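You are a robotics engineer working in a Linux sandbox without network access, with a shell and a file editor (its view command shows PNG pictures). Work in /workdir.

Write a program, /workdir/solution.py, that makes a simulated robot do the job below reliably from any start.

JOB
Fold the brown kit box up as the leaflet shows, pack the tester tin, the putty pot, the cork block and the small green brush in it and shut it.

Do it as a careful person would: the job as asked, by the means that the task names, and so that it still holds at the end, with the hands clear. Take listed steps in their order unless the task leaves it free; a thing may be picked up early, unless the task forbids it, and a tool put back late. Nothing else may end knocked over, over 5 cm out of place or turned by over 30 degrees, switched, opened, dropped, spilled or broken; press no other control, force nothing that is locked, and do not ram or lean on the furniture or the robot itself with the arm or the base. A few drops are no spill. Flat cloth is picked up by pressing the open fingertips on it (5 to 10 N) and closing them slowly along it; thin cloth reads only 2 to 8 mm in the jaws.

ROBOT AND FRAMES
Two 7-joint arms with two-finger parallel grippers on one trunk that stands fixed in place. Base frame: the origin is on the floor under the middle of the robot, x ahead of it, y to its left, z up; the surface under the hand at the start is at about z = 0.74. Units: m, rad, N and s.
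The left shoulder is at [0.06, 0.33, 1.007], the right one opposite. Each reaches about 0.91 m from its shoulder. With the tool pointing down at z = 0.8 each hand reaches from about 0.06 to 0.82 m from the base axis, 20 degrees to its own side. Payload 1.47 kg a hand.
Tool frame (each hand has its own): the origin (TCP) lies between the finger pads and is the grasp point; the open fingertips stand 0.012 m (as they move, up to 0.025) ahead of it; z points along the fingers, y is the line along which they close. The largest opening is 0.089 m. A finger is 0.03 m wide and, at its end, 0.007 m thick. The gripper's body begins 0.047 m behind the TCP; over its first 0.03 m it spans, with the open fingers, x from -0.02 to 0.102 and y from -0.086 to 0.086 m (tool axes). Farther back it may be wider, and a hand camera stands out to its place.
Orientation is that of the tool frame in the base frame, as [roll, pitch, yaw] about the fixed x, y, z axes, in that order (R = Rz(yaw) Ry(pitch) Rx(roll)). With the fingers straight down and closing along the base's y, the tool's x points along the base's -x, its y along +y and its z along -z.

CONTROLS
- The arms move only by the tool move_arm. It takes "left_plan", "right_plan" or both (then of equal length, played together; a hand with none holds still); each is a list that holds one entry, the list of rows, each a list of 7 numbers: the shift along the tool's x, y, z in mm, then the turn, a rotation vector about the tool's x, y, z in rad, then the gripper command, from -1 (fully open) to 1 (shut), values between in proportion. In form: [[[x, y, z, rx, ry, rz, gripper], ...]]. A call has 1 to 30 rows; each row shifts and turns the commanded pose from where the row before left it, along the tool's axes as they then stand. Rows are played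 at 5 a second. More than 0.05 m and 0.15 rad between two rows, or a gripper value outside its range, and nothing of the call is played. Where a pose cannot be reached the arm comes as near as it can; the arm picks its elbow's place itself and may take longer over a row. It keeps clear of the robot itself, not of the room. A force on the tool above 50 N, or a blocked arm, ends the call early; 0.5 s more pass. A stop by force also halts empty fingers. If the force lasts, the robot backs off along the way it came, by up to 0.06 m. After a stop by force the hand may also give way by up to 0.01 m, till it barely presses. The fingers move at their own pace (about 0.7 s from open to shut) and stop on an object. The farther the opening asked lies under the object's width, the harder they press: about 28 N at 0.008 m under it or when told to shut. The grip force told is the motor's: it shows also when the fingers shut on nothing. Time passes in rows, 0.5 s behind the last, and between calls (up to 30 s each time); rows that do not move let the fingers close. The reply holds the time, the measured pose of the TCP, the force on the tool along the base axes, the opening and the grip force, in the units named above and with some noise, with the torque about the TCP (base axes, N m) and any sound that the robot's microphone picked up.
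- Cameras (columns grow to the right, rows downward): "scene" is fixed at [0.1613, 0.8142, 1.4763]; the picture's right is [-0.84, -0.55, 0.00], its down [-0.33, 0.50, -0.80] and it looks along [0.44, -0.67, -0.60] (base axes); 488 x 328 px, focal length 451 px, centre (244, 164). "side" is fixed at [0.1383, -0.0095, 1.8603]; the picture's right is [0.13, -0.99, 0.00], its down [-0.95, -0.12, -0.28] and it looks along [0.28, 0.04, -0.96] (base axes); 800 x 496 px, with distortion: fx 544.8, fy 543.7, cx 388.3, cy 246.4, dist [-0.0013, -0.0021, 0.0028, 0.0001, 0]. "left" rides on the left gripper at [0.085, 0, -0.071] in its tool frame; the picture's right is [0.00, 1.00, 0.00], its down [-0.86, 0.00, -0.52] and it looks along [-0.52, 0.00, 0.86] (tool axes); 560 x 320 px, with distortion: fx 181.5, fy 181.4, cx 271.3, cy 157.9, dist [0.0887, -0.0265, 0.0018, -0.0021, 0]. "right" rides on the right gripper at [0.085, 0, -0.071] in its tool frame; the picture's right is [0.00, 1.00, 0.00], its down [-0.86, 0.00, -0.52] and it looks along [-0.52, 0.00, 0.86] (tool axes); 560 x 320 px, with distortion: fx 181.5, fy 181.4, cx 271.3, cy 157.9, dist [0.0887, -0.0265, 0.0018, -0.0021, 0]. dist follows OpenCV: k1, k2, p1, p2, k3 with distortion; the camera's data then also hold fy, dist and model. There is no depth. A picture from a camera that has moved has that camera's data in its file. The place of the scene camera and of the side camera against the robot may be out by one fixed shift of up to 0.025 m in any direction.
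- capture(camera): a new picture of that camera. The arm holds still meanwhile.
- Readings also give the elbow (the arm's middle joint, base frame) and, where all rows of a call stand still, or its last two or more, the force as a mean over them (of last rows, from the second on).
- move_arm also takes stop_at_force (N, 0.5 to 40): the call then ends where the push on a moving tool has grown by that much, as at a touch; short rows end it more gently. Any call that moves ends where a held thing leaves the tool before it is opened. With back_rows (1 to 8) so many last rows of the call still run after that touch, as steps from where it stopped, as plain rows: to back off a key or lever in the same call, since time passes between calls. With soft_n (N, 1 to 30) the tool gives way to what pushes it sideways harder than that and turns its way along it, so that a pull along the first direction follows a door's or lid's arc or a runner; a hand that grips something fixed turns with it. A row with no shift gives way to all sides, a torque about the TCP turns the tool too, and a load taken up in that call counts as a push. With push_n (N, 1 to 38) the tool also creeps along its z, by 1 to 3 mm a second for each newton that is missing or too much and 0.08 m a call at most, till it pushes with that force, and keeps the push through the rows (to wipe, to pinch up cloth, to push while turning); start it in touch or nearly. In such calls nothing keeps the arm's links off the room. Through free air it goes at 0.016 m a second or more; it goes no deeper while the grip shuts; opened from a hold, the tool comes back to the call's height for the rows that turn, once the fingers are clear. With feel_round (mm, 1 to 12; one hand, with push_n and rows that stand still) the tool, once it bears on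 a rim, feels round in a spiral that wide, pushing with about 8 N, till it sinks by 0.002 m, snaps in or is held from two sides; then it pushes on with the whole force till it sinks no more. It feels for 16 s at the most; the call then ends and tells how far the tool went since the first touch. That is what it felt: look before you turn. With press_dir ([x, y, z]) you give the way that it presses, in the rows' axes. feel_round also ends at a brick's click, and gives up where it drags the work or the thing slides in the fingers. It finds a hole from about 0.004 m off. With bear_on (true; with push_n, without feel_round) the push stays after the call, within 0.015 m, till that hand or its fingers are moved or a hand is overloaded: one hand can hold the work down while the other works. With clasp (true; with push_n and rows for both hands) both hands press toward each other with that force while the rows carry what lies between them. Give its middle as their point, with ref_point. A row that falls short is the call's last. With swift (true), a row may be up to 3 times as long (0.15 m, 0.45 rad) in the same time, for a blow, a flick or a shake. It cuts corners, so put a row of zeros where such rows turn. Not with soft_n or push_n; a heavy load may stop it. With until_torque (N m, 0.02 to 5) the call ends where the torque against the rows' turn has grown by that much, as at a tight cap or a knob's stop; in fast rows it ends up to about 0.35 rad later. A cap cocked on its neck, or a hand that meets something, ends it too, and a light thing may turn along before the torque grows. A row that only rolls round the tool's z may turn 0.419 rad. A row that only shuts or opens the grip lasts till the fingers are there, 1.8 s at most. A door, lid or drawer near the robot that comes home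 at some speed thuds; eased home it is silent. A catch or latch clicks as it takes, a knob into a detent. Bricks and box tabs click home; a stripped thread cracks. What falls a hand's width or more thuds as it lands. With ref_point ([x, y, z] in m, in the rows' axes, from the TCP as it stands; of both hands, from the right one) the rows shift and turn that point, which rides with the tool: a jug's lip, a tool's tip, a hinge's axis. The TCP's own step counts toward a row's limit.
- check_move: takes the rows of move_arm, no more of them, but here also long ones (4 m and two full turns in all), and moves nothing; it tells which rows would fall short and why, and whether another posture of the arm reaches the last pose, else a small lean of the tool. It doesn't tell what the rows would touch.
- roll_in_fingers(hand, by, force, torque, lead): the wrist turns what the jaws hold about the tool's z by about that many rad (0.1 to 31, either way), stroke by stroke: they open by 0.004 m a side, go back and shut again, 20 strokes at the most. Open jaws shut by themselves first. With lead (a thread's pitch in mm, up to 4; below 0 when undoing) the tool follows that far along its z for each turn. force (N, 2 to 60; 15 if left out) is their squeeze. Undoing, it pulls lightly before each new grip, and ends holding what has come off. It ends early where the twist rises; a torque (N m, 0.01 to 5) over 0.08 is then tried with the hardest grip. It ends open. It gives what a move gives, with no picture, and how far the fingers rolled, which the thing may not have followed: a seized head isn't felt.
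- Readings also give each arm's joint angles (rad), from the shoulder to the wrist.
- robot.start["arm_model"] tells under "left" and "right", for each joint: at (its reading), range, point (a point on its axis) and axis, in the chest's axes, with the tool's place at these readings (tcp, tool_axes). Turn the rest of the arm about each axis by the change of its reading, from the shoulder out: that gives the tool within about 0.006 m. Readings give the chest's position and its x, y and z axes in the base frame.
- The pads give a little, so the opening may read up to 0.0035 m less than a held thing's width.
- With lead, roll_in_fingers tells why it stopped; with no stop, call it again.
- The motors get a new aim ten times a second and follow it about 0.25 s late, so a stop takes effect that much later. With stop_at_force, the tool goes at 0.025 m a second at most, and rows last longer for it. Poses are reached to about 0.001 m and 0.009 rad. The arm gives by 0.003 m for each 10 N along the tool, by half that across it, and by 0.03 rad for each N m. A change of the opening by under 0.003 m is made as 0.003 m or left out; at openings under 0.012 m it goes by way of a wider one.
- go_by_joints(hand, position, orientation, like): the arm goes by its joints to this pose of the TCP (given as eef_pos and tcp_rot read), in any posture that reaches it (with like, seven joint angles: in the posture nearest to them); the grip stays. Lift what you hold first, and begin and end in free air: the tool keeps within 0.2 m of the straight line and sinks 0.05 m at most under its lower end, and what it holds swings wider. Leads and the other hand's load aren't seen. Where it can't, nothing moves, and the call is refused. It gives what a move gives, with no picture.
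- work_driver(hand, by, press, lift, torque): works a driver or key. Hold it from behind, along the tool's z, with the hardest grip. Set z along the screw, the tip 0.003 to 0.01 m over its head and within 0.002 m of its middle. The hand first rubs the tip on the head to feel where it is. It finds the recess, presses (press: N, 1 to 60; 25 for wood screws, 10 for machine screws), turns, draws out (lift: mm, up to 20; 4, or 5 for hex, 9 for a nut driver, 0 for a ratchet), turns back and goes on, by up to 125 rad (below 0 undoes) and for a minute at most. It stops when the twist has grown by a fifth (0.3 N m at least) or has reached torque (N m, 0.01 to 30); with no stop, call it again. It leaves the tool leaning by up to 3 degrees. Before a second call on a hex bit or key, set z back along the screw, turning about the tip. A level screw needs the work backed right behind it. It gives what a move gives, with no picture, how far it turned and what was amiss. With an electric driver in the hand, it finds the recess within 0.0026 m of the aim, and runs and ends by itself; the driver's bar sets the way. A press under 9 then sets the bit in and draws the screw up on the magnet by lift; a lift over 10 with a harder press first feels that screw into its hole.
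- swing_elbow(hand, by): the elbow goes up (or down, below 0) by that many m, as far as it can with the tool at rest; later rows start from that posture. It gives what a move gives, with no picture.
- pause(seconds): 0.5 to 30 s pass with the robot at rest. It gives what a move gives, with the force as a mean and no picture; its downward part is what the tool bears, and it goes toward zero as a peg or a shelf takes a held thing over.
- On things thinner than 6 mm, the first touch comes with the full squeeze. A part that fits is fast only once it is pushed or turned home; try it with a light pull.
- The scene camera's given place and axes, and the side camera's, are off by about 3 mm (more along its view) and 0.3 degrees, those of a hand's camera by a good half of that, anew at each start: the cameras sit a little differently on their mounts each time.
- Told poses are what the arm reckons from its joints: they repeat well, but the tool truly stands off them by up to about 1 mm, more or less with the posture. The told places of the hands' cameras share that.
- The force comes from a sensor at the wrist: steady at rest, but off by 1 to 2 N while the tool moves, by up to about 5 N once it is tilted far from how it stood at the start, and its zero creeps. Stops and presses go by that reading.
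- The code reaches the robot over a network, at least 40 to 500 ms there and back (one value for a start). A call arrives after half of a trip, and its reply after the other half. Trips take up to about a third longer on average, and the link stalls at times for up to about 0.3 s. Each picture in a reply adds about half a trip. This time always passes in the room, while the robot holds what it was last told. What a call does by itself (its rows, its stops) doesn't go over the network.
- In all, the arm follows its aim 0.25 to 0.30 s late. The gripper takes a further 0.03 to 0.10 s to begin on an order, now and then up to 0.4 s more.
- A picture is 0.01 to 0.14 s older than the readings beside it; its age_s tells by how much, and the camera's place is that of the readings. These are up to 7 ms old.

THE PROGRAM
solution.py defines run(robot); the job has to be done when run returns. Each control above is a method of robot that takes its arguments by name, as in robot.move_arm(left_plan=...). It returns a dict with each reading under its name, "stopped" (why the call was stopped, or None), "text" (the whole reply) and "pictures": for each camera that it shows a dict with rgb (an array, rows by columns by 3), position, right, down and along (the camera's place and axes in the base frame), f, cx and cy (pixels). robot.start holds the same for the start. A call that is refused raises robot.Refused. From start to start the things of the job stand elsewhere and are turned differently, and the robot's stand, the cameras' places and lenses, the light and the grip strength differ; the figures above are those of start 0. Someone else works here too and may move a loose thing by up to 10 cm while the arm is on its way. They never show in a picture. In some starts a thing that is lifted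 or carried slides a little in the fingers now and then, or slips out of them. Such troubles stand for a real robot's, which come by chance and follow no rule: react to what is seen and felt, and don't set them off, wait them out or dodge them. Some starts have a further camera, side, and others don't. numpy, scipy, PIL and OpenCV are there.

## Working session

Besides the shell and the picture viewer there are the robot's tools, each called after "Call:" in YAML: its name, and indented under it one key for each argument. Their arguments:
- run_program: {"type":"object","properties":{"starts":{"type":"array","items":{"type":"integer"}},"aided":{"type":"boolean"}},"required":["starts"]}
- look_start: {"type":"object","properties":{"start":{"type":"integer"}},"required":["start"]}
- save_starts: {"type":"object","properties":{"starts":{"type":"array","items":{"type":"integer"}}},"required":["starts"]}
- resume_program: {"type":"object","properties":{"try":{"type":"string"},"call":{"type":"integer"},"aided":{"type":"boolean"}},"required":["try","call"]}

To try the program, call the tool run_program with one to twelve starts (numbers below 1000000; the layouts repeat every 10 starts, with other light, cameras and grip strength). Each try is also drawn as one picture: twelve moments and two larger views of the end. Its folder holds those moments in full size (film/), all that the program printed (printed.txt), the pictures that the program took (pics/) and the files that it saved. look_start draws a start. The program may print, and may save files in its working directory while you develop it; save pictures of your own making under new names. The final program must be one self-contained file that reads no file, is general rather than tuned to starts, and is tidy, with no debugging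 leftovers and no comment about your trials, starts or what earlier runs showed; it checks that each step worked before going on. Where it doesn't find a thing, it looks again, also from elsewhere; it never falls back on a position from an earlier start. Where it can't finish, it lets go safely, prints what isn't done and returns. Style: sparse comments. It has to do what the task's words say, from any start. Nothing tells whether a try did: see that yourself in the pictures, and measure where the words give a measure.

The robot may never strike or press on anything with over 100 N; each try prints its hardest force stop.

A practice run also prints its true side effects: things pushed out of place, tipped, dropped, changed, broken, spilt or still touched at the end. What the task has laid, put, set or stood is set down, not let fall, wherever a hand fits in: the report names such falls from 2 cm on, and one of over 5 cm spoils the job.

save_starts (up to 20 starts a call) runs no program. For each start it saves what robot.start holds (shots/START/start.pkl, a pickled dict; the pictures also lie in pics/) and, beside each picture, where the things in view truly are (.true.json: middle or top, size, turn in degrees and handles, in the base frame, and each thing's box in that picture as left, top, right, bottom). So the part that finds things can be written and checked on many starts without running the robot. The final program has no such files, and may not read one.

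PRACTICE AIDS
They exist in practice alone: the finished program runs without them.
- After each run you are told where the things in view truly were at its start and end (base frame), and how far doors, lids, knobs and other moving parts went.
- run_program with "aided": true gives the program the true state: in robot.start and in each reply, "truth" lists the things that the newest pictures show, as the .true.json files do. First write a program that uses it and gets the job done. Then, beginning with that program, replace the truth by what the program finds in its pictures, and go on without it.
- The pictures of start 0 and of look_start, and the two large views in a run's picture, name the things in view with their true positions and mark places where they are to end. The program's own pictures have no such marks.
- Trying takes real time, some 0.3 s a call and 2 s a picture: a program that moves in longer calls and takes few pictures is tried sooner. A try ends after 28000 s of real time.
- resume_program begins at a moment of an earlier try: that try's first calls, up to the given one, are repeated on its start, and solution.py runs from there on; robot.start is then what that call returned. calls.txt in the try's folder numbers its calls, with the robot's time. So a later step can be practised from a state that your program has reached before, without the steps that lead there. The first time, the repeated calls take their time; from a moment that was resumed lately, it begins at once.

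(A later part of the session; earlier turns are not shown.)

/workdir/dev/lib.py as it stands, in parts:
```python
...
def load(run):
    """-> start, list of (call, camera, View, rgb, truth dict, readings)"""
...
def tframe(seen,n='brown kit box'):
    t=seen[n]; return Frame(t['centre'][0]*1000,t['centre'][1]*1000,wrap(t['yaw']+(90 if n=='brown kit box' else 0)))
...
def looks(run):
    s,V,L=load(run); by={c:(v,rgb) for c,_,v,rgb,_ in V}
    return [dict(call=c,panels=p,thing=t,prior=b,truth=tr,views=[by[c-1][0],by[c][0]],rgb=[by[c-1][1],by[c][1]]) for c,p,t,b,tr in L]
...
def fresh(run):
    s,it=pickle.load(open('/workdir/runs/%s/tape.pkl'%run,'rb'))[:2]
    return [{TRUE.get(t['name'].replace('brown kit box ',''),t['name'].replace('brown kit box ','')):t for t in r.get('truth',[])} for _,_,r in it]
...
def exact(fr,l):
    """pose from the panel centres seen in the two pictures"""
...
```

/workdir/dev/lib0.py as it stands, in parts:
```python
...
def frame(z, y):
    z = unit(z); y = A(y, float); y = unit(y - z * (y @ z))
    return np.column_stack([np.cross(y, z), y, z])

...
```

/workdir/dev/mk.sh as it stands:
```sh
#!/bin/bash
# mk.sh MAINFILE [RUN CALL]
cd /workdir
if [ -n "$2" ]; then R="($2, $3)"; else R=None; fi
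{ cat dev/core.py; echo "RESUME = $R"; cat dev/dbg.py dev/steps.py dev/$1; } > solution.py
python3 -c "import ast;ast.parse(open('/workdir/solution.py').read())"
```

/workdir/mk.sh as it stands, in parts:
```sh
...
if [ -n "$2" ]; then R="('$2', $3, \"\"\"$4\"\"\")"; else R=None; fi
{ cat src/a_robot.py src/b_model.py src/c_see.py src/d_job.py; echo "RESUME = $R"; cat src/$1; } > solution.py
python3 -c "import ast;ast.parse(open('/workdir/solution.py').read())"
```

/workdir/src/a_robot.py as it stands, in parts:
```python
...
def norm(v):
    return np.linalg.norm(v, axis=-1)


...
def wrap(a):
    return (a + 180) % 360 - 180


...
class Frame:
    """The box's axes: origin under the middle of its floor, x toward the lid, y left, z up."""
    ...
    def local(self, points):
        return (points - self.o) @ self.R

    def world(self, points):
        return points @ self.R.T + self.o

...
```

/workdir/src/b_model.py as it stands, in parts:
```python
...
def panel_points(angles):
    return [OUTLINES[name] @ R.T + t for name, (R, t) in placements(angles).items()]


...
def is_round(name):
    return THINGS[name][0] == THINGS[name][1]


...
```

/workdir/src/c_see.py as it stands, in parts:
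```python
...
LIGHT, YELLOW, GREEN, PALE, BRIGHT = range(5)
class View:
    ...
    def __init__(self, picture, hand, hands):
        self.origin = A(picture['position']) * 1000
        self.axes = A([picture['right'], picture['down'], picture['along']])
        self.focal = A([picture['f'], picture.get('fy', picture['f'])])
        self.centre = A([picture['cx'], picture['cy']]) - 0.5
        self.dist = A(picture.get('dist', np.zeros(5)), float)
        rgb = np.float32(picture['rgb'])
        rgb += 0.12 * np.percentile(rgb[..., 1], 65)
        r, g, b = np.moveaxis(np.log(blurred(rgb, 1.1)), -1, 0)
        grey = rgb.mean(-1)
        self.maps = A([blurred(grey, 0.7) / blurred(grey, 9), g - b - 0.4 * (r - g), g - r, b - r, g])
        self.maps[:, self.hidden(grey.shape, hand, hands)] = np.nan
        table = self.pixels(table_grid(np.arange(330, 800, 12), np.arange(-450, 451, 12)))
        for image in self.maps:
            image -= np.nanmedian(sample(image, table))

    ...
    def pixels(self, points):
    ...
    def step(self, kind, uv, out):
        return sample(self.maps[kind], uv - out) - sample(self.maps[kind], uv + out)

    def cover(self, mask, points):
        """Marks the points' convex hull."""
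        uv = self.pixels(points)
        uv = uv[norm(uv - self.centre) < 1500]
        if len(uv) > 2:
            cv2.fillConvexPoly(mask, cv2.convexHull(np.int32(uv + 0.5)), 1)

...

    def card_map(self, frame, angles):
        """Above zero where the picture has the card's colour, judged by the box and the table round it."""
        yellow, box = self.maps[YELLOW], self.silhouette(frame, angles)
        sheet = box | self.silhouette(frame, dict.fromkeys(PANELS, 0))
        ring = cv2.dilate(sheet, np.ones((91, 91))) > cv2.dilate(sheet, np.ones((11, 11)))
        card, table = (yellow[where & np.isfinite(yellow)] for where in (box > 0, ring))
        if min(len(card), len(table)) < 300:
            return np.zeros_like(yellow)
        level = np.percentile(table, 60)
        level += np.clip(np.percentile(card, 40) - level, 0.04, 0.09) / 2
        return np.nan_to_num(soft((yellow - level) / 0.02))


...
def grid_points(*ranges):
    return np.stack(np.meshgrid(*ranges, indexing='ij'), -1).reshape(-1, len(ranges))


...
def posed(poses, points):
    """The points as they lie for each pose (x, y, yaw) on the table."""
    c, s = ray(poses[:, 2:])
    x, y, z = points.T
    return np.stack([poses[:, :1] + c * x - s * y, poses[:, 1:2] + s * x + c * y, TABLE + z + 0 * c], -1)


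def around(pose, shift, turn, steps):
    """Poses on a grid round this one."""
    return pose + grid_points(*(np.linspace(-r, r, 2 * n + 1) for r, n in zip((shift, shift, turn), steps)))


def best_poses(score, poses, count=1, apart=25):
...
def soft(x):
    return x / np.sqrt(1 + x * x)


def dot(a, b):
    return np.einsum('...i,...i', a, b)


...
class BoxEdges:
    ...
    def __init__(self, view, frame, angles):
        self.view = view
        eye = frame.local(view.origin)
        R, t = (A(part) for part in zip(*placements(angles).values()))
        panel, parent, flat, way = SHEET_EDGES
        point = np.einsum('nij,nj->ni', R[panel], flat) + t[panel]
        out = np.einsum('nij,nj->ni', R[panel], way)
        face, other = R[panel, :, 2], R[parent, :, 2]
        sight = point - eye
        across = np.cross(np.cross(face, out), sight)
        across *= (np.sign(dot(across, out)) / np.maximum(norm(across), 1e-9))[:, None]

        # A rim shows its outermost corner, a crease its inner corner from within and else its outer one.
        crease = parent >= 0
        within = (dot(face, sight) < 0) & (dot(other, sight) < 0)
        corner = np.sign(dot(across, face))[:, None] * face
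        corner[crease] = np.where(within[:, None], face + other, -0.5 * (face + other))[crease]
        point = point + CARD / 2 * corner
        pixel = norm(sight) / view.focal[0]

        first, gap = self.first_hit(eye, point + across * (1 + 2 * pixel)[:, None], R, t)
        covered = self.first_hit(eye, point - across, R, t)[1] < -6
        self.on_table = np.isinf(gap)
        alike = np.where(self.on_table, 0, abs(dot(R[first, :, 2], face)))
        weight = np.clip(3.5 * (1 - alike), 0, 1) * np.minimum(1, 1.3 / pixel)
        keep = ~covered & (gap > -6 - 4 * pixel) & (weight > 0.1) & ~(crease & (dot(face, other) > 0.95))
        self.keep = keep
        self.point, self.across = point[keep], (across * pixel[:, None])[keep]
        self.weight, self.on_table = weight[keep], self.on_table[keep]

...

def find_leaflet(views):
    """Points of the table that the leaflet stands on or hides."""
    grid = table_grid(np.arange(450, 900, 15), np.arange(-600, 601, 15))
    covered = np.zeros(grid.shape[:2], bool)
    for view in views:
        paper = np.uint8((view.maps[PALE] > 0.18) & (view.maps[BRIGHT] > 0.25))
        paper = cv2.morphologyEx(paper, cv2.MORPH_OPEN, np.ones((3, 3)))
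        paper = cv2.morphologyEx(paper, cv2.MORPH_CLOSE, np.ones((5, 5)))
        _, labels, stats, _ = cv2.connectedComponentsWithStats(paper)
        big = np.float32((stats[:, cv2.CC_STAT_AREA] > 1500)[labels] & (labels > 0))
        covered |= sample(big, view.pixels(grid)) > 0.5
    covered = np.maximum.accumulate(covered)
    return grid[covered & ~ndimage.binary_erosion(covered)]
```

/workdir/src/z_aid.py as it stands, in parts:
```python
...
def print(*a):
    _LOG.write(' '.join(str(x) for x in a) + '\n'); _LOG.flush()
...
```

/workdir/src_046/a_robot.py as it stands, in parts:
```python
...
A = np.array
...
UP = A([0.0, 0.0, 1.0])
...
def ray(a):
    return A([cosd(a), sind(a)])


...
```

View /workdir/tmp/m.png

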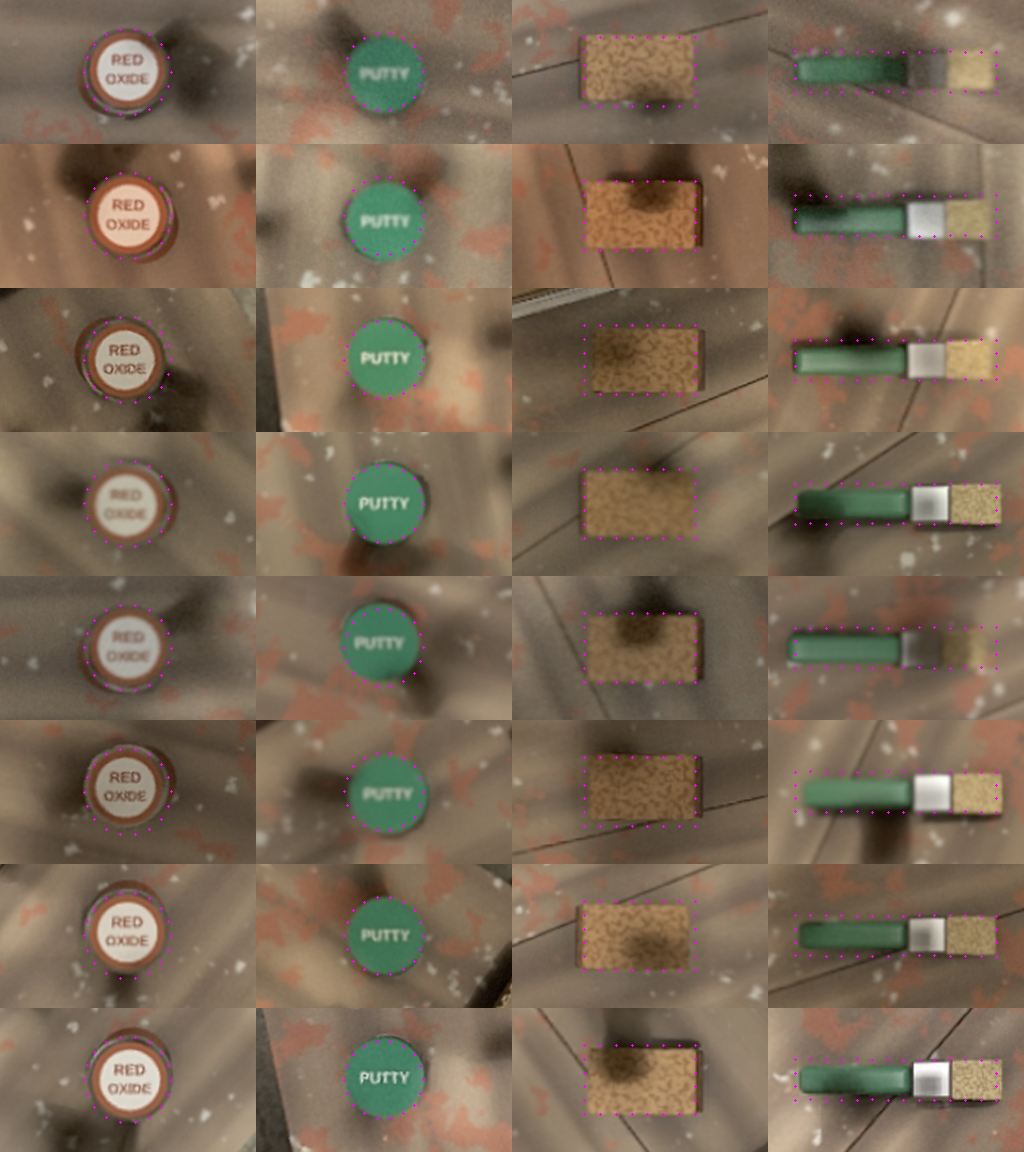

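```bash
cd /workdir && python3 - <<'EOF'
def sub(path, old, new):
    s = open(path).read()
    assert s.count(old) == 1, (path, old, s.count(old))
    open(path, 'w').write(s.replace(old, new))
C='src/c_see.py'
sub(C,"g - b - 0.4 * (r - g), g - r, b - r, g])","g - b - 0.4 * (r - g), g - (r + b) / 2, b - r, g])")
sub(C,"        self.keep = keep\n","")
sub(C,"def find_leaflet(",'''def disc(radius):
    out = ray(np.arange(0, 360, 18)).T
    return radius * out, out


def bar(x0, x1, half):
    xs, ys = np.linspace(x0, x1, round((x1 - x0) / 9) + 2)[1:-1], np.linspace(-half, half, round(half / 4) + 2)[1:-1]
    marks = A([(x, s * half, 0, s) for x in xs for s in (1, -1)] + [(x, y, s, 0) for y in ys for x, s in ((x0, -1), (x1, 1))])
    return marks[:, :2], marks[:, 2:]


# A thing's coloured patches: the map that shows it, by how much, its edge, its height, how far down its sides show too.
PATCHES = {'tester tin': [(PALE, 0.2, disc(19.5), 24, 0)],
           'putty pot': [(GREEN, 0.12, disc(24.5), 23, 4)],
           'cork block': [(YELLOW, 0.06, bar(-34.5, 34.5, 21.5), 21, 20)],
           'small green brush': [(GREEN, 0.1, bar(-63, 7, 9), 15, 10), (YELLOW, 0.06, bar(31, 63, 12), 11, 5)]}


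def patch_responses(view, name, poses, reach):
    """For each pose, how well each point of the thing's edges shows; reach is in mm to each side."""
    responses = []
    for kind, size, (edge, out), height, depth in PATCHES[name]:
        point, beyond = (posed(poses, np.insert(p, 2, height, 1)) for p in (edge, edge + reach * out))
        down = (dot(beyond - point, view.origin - point) > 0)[..., None] * depth * UP
        uv = view.pixels(point - down)
        responses.append(soft(view.step(kind, uv, view.pixels(beyond - down) - uv) / size))
    return np.nan_to_num(np.hstack(responses))


def find_thing(views, name, places):
    """The thing's best pose near any of the places, and how clearly the best view shows it there."""
    def score(reach):
        def of(poses):
            return sum(patch_responses(view, name, poses, reach).mean(1)
                       * np.minimum(1, 300 / norm(poses[:, :2] - view.origin[:2])) ** power for view in views)
        power = 0 if reach > 5 else 1
        return of

    turns = [0] if is_round(name) else np.arange(0, 180 * len(PATCHES[name]), 15)
    poses = np.column_stack([np.repeat(places, len(turns), 0), np.tile(turns, len(places))])
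    found = []
    for pose in best_poses(score(7), poses, 4):
        for shift, turn, reach in ((7, 10, 4), (2.4, 3, 2.8)):
            pose = best_poses(score(reach), around(pose, shift, turn, (4, 4, 0 if is_round(name) else 4)))[0]
        found.append((max(patch_responses(view, name, pose[None], 4).mean() for view in views), pose))
    clarity, pose = max(found, key=lambda f: f[0])
    return Frame(*pose), clarity


def find_leaflet(''')
sub(C,"    def card_map(self, frame, angles):",'''    def blank_walls(self, frame, angles):
        """Blanks out the parts of the box that stand higher than the things."""
        mask = np.zeros(self.maps.shape[1:], np.uint8)
        for points in panel_points(angles):
            if (points[:, 2] > 24).sum() > 2:
                self.cover(mask, frame.world(points[points[:, 2] > 24]))
        self.maps[:, mask > 0] = np.nan

    def card_map(self, frame, angles):''')
EOF
cat > dev/t2.py <<'EOF'
exec(open('/workdir/dev/lib.py').read())
import time
runs='045_start2 045_start4 046_start0 046_start1 046_start6 046_start9 047_start3 047_start5 047_start7 047_start8'.split()
rng=np.random.default_rng(0); res={}; t0=time.time(); N=0
for run in runs:
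    fr=fresh(run)
    for i,l in enumerate(looks(run)):
        n=l['thing']
        if not n: continue
        p,ang,T=exact(fr,l); B=Frame(*p) if p is not None else tframe(l['truth'])
        F=tframe(l['truth'],n); inside=abs(B.local(F.o)[1])<105
        for v in l['views']: v.blank_walls(B,ang)
        c=F.o[:2]+rng.uniform(-1,1,2)*40; places=c+grid_points(*[np.arange(-140,141,8)]*2)
        G,cl=find_thing(l['views'],n,places); N+=1
        _,fl=find_thing(l['views'],n,places[norm(places-F.o[:2])>55])
        d=F.local(G.o)[:2]; a=0 if is_round(n) else wrap(G.yaw-F.yaw) if 'brush' in n else wrap(2*(G.yaw-F.yaw))/2
        res.setdefault((n,inside),[]).append([*(G.o-F.o)[:2],a,cl,fl])
        if norm(d)>5.5 or abs(a)>4 or cl<0.5: print(run,i,n,inside,d,'%.0f %.2f'%(a,cl),n in T,l['truth'][n]['tilt'])
for k,v in sorted(res.items()):
    v=A(v); print(k,len(v),'mean',v[:,:3].mean(0),'sd',v[:,:3].std(0),'clarity min %.2f med %.2f false max %.2f med %.2f'%(v[:,3].min(),np.median(v[:,3]),v[:,4].max(),np.median(v[:,4])))
print((time.time()-t0)/N)
EOF
OMP_NUM_THREADS=1 python3 dev/t2.py; python3 - <<'EOF'
import pickle
s=pickle.load(open('/workdir/runs/042_start20/tape.pkl','rb'))
print([(n,k if n=='capture' else '') for n,k,r in s[1]]); 
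for i in range(20):
    s=pickle.load(open('/workdir/shots/%d/start.pkl'%i,'rb')); print(s['left_eef_pos'],s['right_eef_pos'],round(s['left_tcp_rot'][2],1),round(s['right_tcp_rot'][2],1),len(s['pictures']),end=' | ') if i%3==0 else 0
EOF
```

```text
046_start0 27 cork block True [-6.6 -1.6] -4 0.68 True 0
046_start6 27 cork block True [1.5 2. ] -5 0.65 True 0
046_start9 25 tester tin True [-5.7 -1. ] 0 0.84 True 0
047_start5 29 cork block False [ -56.1 -139.9] 24 0.31 True 0
047_start8 29 cork block True [7.  1.1] -2 0.63 True 0
('cork block', np.False_) 12 mean [-7.7 -9.5  2.4] sd [27.5 31.6  6.8] clarity min 0.31 med 0.92 false max 0.58 med 0.36
('cork block', np.True_) 10 mean [ 0.8  2.5 -0.7] sd [3.6 1.4 2.7] clarity min 0.63 med 0.74 false max 0.67 med 0.66
('putty pot', np.False_) 13 mean [0.8 2.1 0. ] sd [1.2 1.  0. ] clarity min 0.95 med 0.96 false max 0.44 med 0.35
('putty pot', np.True_) 10 mean [-0.2 -0.4  0. ] sd [1.  1.9 0. ] clarity min 0.91 med 0.95 false max 0.31 med 0.15
('small green brush', np.False_) 12 mean [0.2 0.9 0.1] sd [1.4 1.  0.4] clarity min 0.92 med 0.94 false max 0.66 med 0.61
('small green brush', np.True_) 10 mean [-0.2 -0.4  0.3] sd [1.  1.9 1. ] clarity min 0.82 med 0.86 false max 0.64 med 0.58
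('tester tin', np.False_) 10 mean [ 1.  -0.5  0. ] sd [1.7 1.  0. ] clarity min 0.85 med 0.92 false max 0.39 med 0.35
('tester tin', np.True_) 10 mean [0.5 1.7 0. ] sd [1.5 2.2 0. ] clarity min 0.81 med 0.90 false max 0.46 med 0.32
0.6003039595724522
[('move_arm', ''), ('capture', {'camera': 'left'}), ('capture', {'camera': 'right'}), ('move_arm', ''), ('capture', {'camera': 'left'}), ('capture', {'camera': 'right'}), ('move_arm', ''), ('capture', {'camera': 'left'}), ('capture', {'camera': 'right'})]
[0.3743, 0.1154, 1.0731] [0.475, -0.2568, 0.9995] -3.1 -3.1 4 | [0.4633, 0.2664, 1.0136] [0.4411, -0.1397, 1.0059] -3.1 -3.1 4 | [0.4531, 0.095, 1.0264] [0.4009, -0.2317, 1.0377] -3.1 3.1 4 | [0.4858, 0.2853, 1.0145] [0.4505, -0.1065, 1.0231] 3.1 3.1 4 | [0.3756, 0.1127, 1.0726] [0.4132, -0.2672, 1.082] -3.1 -3.1 4 | [0.4923, 0.2068, 0.9968] [0.4363, -0.1546, 0.999] 3.1 3.1 4 | [0.4539, 0.0901, 1.0377] [0.3675, -0.2806, 1.0805] -3.1 -3.1 4 | 
```

```bash
cd /workdir && ls && cat mk.sh && wc -l src/* && cat src/a_robot.py
```

```text
dev
mk.sh
pics
runs
shots
solution.py
src
src_046
start0
tmp
#!/bin/bash
# mk.sh TAIL [RUNDIR CALL CODE]
cd /workdir
if [ -n "$2" ]; then R="('$2', $3, \"\"\"$4\"\"\")"; else R=None; fi
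{ cat src/a_robot.py src/b_model.py src/c_see.py src/d_job.py; echo "RESUME = $R"; cat src/$1; } > solution.py
python3 -c "import ast;ast.parse(open('/workdir/solution.py').read())"
  318 src/a_robot.py
   98 src/b_model.py
  339 src/c_see.py
  638 src/d_job.py
  105 src/z_aid.py
 1498 total
"""Folds the kit box, packs the four things and shuts the lid. Lengths are in mm, angles in degrees."""
from contextlib import suppress

import cv2
import numpy as np
from scipy import ndimage
from scipy.spatial import ConvexHull
from scipy.spatial.transform import Rotation

A = np.array
HANDS = ('left', 'right')
OTHER = {'left': 'right', 'right': 'left'}
SIGN = {'left': 1, 'right': -1}
UP = A([0.0, 0.0, 1.0])
TABLE = 740.0
OPEN = 88.8
STAY = (None, None, None)

# Postures of either arm with the hand at its home place.
ELBOW_UP = (0.43, -0.43, -0.01, 2.36, -0.01, 1.21, -2.72)
ELBOW_OUT = (-1.75, 0.65, 2.36, 2.34, -0.46, 1.33, -2.31)
ELBOW_WIDE = (-1.51, 0.84, 2.22, 2.32, -0.64, 1.45, -2.14)


class Hitch(Exception):
    """A step went wrong and may be tried again."""


class Brink(Hitch):
    """The box lies too near the table's edge."""


class Unfinished(Exception):
    """A step could not be done."""


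def expect(condition, otherwise):
    if not condition:
        raise Hitch(otherwise)


def norm(v):
    return np.linalg.norm(v, axis=-1)


def unit(v):
    return A(v, float) / np.linalg.norm(v)


def sind(a):
    return np.sin(np.radians(a))


def cosd(a):
    return np.cos(np.radians(a))


def ray(a):
    return A([cosd(a), sind(a)])


def heading(v):
    return np.degrees(np.arctan2(v[1], v[0]))


def wrap(a):
    return (a + 180) % 360 - 180


def span(a, b, step):
    return np.linspace(a, b, max(1, int(np.ceil(abs(b - a) / step))) + 1)[1:]


def turned(vector):
    return cv2.Rodrigues(A(vector, float))[0]


def rot(axis, angle):
    return turned(unit(axis) * np.radians(angle))


def rotvec(R):
    return Rotation.from_matrix(R).as_rotvec()


class Frame:
    """The box's axes: origin under the middle of its floor, x toward the lid, y left, z up."""

    def __init__(self, x, y, yaw):
        self.pose = A([x, y, yaw], float)
        self.o = A([x, y, TABLE])
        self.yaw = yaw
        self.R = rot(UP, yaw)

    def p(self, x, y, z=0):
        return self.o + self.d(x, y, z)

    def d(self, x, y, z=0):
        return self.R @ A([x, y, z], float)

    def local(self, points):
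        return (points - self.o) @ self.R

    def world(self, points):
        return points @ self.R.T + self.o

    def distance(self, other):
        return max(norm(self.p(x, 0) - other.p(x, 0)) for x in (-150, 250))


# The hands. A pose is (TCP, rotation, opening).

def facing(h, turn):
    """Fingers down; the camera is toward the robot at turn 0, inward at 90, ahead at 180."""
    x = A([-cosd(turn), -SIGN[h] * sind(turn), 0])
    return np.column_stack([x, np.cross(-UP, x), -UP])


def bearing(h, p):
    return heading([p[0] - 60, 330 - SIGN[h] * p[1]])


def turn_range(h, p):
    return 40 - bearing(h, p), 330 - bearing(h, p)


def home(h, turn, opening=None):
    return A([380.0, SIGN[h] * 190, 1000]), facing(h, turn), opening


def lean_and_roll(h, pose):
    """The tool's lean from the vertical, and about how far the wrist is rolled from its middle."""
    p, R = pose[:2]
    axis = np.cross(-UP, R[:, 2])
    lean = axis / max(norm(axis), 1e-9) * np.arccos(np.clip(-R[2, 2], -1, 1))
    x = turned(-lean) @ R[:, 0]
    return lean, wrap(heading([-x[0], -SIGN[h] * x[1]]) + bearing(h, p) - 180)


def tip_depth(opening):
    return np.sqrt(54.7 ** 2 - (opening / 2 - 9.4) ** 2) - 29.5


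def tip(point, R, opening=0.0):
    return point - R[:, 2] * tip_depth(opening), R, opening


def touch(point, R, normal):
    """The shut fingertips meet a face of this normal at the point."""
    side = np.clip(-4 * R.T @ normal, -1, 1)
    return tip(point - R @ A([15 * side[0], 6 * side[1], 0]), R)


def hand_gap(pose, points):
    """Distance of each point from the gripper."""
    p, R, w = pose
    x, y, z = ((points - p) @ R).T
    d = tip_depth(w)
    blocks = [(-15, 15, w / 2 + 8, d - 20, d), (-16, 16, w / 2 + 22, d - 45, d - 20),
              (-20, 20, w / 2 + 48, -77, d - 45), (20, 104, 30, -110, -47), (-55, 55, 55, -260, -77)]
    return np.min([norm(np.maximum(0, np.stack([np.maximum(x0 - x, x - x1), abs(y) - half,
                                                np.maximum(z0 - z, z - z1)], -1)))
                   for x0, x1, half, z0, z1 in blocks], axis=0)


class Arm:
    """An arm's joints, and how far they give under a load."""
    JOINT_GIVE = A([0.92, 0.79, 1.12, 1.4, 4.8, 0.9, 14.6]) * 1e-3

    def __init__(self, model, chest):
        self.zero = A(model['at'])
        self.points = A(model['point']) + chest
        self.axes = A([unit(a) for a in model['axis']])

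    def give(self, angles, point, along):
        """mm per N at a point of the tool."""
        R, t = np.eye(3), np.zeros(3)
        levers = []
        for p, axis, change in zip(self.points, self.axes, A(angles) - self.zero):
            levers.append(np.cross(R @ axis, point / 1000 - (R @ p + t)))
            Q = turned(axis * change)
            R, t = R @ Q, R @ (p - Q @ p) + t
        J = A(levers).T
        return 1000 * (J * self.JOINT_GIVE) @ J.T + 0.13 * np.eye(3) + 0.16 * np.outer(along, along)


class Hands:
    """Moves both arms through lists of poses and keeps the newest readings."""

    def __init__(self, robot):
        self.robot = robot
        self.read = dict(robot.start)
        self.reply = robot.start
        self.heard = ''
        self.adrift = False
        self.arm = {h: Arm(self.read['arm_model'][h], A(self.read['chest position'])) for h in HANDS}
        self.aim = {h: (*self.pose(h), self.width(h)) for h in HANDS}

    def pose(self, h):
        return (A(self.read[h + '_eef_pos']) * 1000,
                Rotation.from_euler('xyz', self.read[h + '_tcp_rot']).as_matrix())

    def width(self, h):
        return self.read[h + '_grip_width'] * 1000

    def force(self, h):
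        return A(self.reply.get(h + '_mean force', self.read[h + '_wrist_force']))

    def pressing(self, h, pose, force):
        """The aim at which the hand stands at the pose and pushes with the force."""
        p, R = self.pose(h)
        give = self.arm[h].give(self.read[h + '_joint angles'], p + 24 * R[:, 2], R[:, 2])
        return (pose[0] + give @ force, *pose[1:])

    def take(self, reply):
        self.read.update(reply)
        self.reply = reply
        self.heard += ' '.join(line for line in reply['text'].split('\n') if line.startswith('heard'))
        if reply['stopped']:
            self.lose_aim()
            raise Hitch(reply['stopped'])

    def lose_aim(self):
        self.aim = {h: (*self.pose(h), self.aim[h][2]) for h in HANDS}
        self.adrift = True

    def anchor(self):
        """With the hands free and at rest, their poses tell the commanded ones again."""
        self.wait(1)
        self.lose_aim()
        self.adrift = False

    def wait(self, seconds):
        self.take(self.robot.pause(seconds=seconds))

    def look(self, h):
        picture = self.robot.capture(camera=h)['pictures'][h]
        return View(picture, h, {k: (*self.pose(k), self.width(k)) for k in HANDS})

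    def track(self, h, ways, step, turn):
        p, R, w = self.aim[h]
        poses = []
        for q, Q, v in ways:
            q, Q, w = p if q is None else q, R if Q is None else Q, w if v is None else v
            change = rotvec(R.T @ Q)
            n = max(1, int(np.ceil(max(norm(q - p) / step, norm(change) / turn))))
            poses += [(p + (q - p) * i / n, R @ turned(change * i / n), w) for i in range(1, n + 1)]
            p, R = q, Q
        return poses

    def plan(self, h, track):
        p, R, _ = self.aim[h]
        rows = []
        for q, Q, w in track:
            grip = np.clip(1 - 2 * w / OPEN, -1, 1)
            rows.append([float(x) for x in (*(R.T @ (q - p)), *rotvec(R.T @ Q), grip)])
            p, R = q, Q
        return [rows]

    def move(self, ways, swift=False, slipping=False):
        """With slipping, it is no trouble if the card slides out of the fingers."""
        if slipping:
            try:
                return self.move(ways, swift)
            except Hitch as hitch:
                expect('held thing' in str(hitch), hitch)
        step, turn = (80, 0.36) if swift else (45, 0.14)
        tracks = {h: self.track(h, poses, step, turn) for h, poses in ways.items()}
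        n = max(map(len, tracks.values()))
        tracks = {h: t + t[-1:] * (n - len(t)) for h, t in tracks.items()}
        for i in range(0, n, 30):
            part = {h: t[i:i + 30] for h, t in tracks.items()}
            plans = {h + '_plan': self.plan(h, t) for h, t in part.items()}
            reply = self.robot.move_arm(**plans, **({'swift': True} if swift else {}))
            self.aim.update({h: t[-1] for h, t in part.items()})
            self.take(reply)
            if swift and max(map(self.lag, part)) > 3:
                self.wait(0.7)
            for h in HANDS:
                load = norm(self.force(h))
                twist = norm(rotvec(self.aim[h][1].T @ self.pose(h)[1]))
                if self.lag(h) > 7 + 0.8 * load or twist > 0.05 + 0.004 * load:
                    self.lose_aim()
                    raise Hitch(f'the {h} hand fell short')

    def lag(self, h):
        return norm(self.pose(h)[0] - self.aim[h][0])

    def take_posture(self, h, turn, posture=ELBOW_UP):
        """Goes to the home place with the joints as in the posture."""
        p, R, _ = home(h, turn)
        like = [*posture[:6], float(posture[6] + np.radians(turn))]
        if np.max(abs(A(self.read[h + '_joint angles']) - like)) > 0.3 or norm(self.pose(h)[0] - p) > 20:
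            try:
                self.take(self.robot.go_by_joints(hand=h, position=(p / 1000).tolist(), like=like,
                                                  orientation=Rotation.from_matrix(R).as_euler('xyz').tolist()))
                self.aim[h] = (p, R, self.aim[h][2])
            except self.robot.Refused as refusal:
                print(f'the {h} arm keeps its posture: {refusal}')

    def rise(self, h, height):
        """Takes the load off the hand and lifts it, with the fingertips to at least that height."""
        p, R = self.pose(h)
        lift = max(0, TABLE + height - p[2] - 24 * R[2, 2])
        return [(p + UP, R, None), (p + UP * max(lift, 1), None, None)]

    def swing(self, h, start, goal, via=None):
        """Poses between two poses, rolling the way round that the wrist allows."""
        (lean0, roll0), (lean1, roll1) = lean_and_roll(h, start), lean_and_roll(h, goal)
        marks, points = [0, 1], [start[0], goal[0]]
        if via is not None and abs(roll1 - roll0) > 50:
            marks, points = [0, 0.25, 0.75, 1], [start[0], via, via, goal[0]]
        poses = []
        for k in span(0, 1, 1 if abs(roll1 - roll0) <= 50 else 0.25):
            p = A([np.interp(k, marks, c) for c in A(points).T])
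            roll = roll0 + k * (roll1 - roll0)
            poses.append((p, turned(lean0 + k * (lean1 - lean0)) @ facing(h, roll + 180 - bearing(h, p)), goal[2]))
        return poses
```

```bash
cd /workdir && cat src/b_model.py
```

```text
# The box. Panel: parent, a point of its crease, the way from the crease to its free end, its flat outline.

CARD = 2.8


def mirrored(half):
    return half + [(x, -y) for x, y in half[::-1]]


def box_panels():
    panels = {
        'floor': (None, None, None, mirrored([(-76.5, 106.5), (76.5, 106.5)])),
        'front wall': ('floor', (-76.5, 0), (-1, 0), mirrored([(-125.6, 107), (-76.5, 107)])),
        'wall top': ('front wall', (-125.6, 0), (-1, 0), mirrored([(-132.3, 105), (-125.6, 105)])),
        'inner wall': ('wall top', (-132.3, 0), (-1, 0), mirrored([(-180, 100.5), (-132.3, 103)])),
        'back wall': ('floor', (76.5, 0), (1, 0), mirrored([(76.5, 107), (125.5, 107)])),
        'lid': ('back wall', (125.5, 0), (1, 0), mirrored([(125.5, 102), (268.5, 102)])),
        'flap': ('lid', (268.5, 0), (1, 0), mirrored([(268.5, 96), (309, 86)])),
    }
    for h, s in SIGN.items():
        for name, parent, crease, out, outline in (
                ('side', 'floor', (0, 106.5), (0, 1), [(-73.2, 106.5), (-73.2, 155.5), (73.2, 155.5), (73.2, 106.5)]),
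                ('front ear', h + ' side', (-73.2, 0), (-1, 0),
                 [(-73.2, 109), (-131.7, 111), (-131.7, 143), (-120, 154.5), (-73.2, 154.5)]),
                ('back ear', h + ' side', (73.2, 0), (1, 0), [(73.2, 109), (128, 111), (128, 154), (73.2, 154.5)]),
                ('wing', 'lid', (0, 102), (0, 1),
                 [(132, 102), (142, 122), (158, 136), (180, 143), (246, 143), (265, 102)])):
            panels[f'{h} {name}'] = (parent, (crease[0], s * crease[1]), (out[0], s * out[1]),
                                     [(x, s * y) for x, y in outline])
    return panels


PANELS = box_panels()
FRONT = ('front wall', 'wall top', 'inner wall')
LID = ('back wall', 'lid', 'flap')
USUAL_STATES = {
    FRONT: [(0, 0, 0), (0, 15, 7), (15, 18, 12), (32, 20, 15), (50, 22, 18), (50, 40, 30), (50, 56, 40), (68, 70, 40),
            (88, 90, 30), (88, 90, 60), (90, 90, 90)],
    LID: [(40, 0, 53), (52, 8, 53), (52, 25, 55), (52, 40, 63), (60, 52, 63), (75, 55, 65), (88, 60, 70), (88, 78, 85),
          (88, 93, 86)],
}


def placements(angles):
    """Rotation and shift that take each panel from the flat sheet to where it is folded."""
    placed = {'floor': (np.eye(3), np.zeros(3))}
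    for name, (parent, crease, out, _) in list(PANELS.items())[1:]:
        Q, c = rot(np.cross([*out, 0], UP), angles[name]), A([*crease, CARD / 2])
        R, t = placed[parent]
        placed[name] = (R @ Q, R @ (c - Q @ c) + t)
    return placed


def along_outline(corners, step):
    corners = A(corners, float)
    return np.vstack([a + np.outer(span(0, 1, step / max(norm(b - a), 1e-6)), b - a)
                      for a, b in zip(corners, np.roll(corners, -1, 0))])


OUTLINES = {name: np.insert(along_outline(panel[3], 12), 2, CARD / 2, 1) for name, panel in PANELS.items()}


def panel_points(angles):
    return [OUTLINES[name] @ R.T + t for name, (R, t) in placements(angles).items()]


# The things: length, width, height, the width and the place along it where it is gripped.

THINGS = {'tester tin': (54, 54, 23, 54, 0), 'putty pot': (49, 49, 22, 49, 0),
          'cork block': (69, 43, 20, 43, 0), 'small green brush': (126, 25, 16, 18, -14)}


def is_round(name):
    return THINGS[name][0] == THINGS[name][1]


def thing_outline(name, place):
    length, width, height = THINGS[name][:3]
    if is_round(name):
        outline = ray(np.arange(0, 360, 20)).T * width / 2
    else:
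        outline = along_outline(mirrored([(-length / 2, width / 2), (length / 2, width / 2)]), 10)
    return place.world(np.insert(outline, 2, height, 1))


def gaps(poses, points, patch):
    """For each pose (x, y, yaw) of the box, how far the nearest point is from a patch (x0, x1, y0, y1) of it."""
    if not len(points):
        return np.full(len(poses), 1e3)
    dx, dy = points[:, 0] - poses[:, :1], points[:, 1] - poses[:, 1:2]
    c, s = ray(poses[:, 2:])
    x, y = c * dx + s * dy, c * dy - s * dx
    beyond_x = np.maximum(patch[0] - x, x - patch[1])
    beyond_y = np.maximum(min(patch[2:]) - y, y - max(patch[2:]))
    outside = np.hypot(np.maximum(beyond_x, 0), np.maximum(beyond_y, 0))
    return (outside + np.minimum(np.maximum(beyond_x, beyond_y), 0)).min(1)
```

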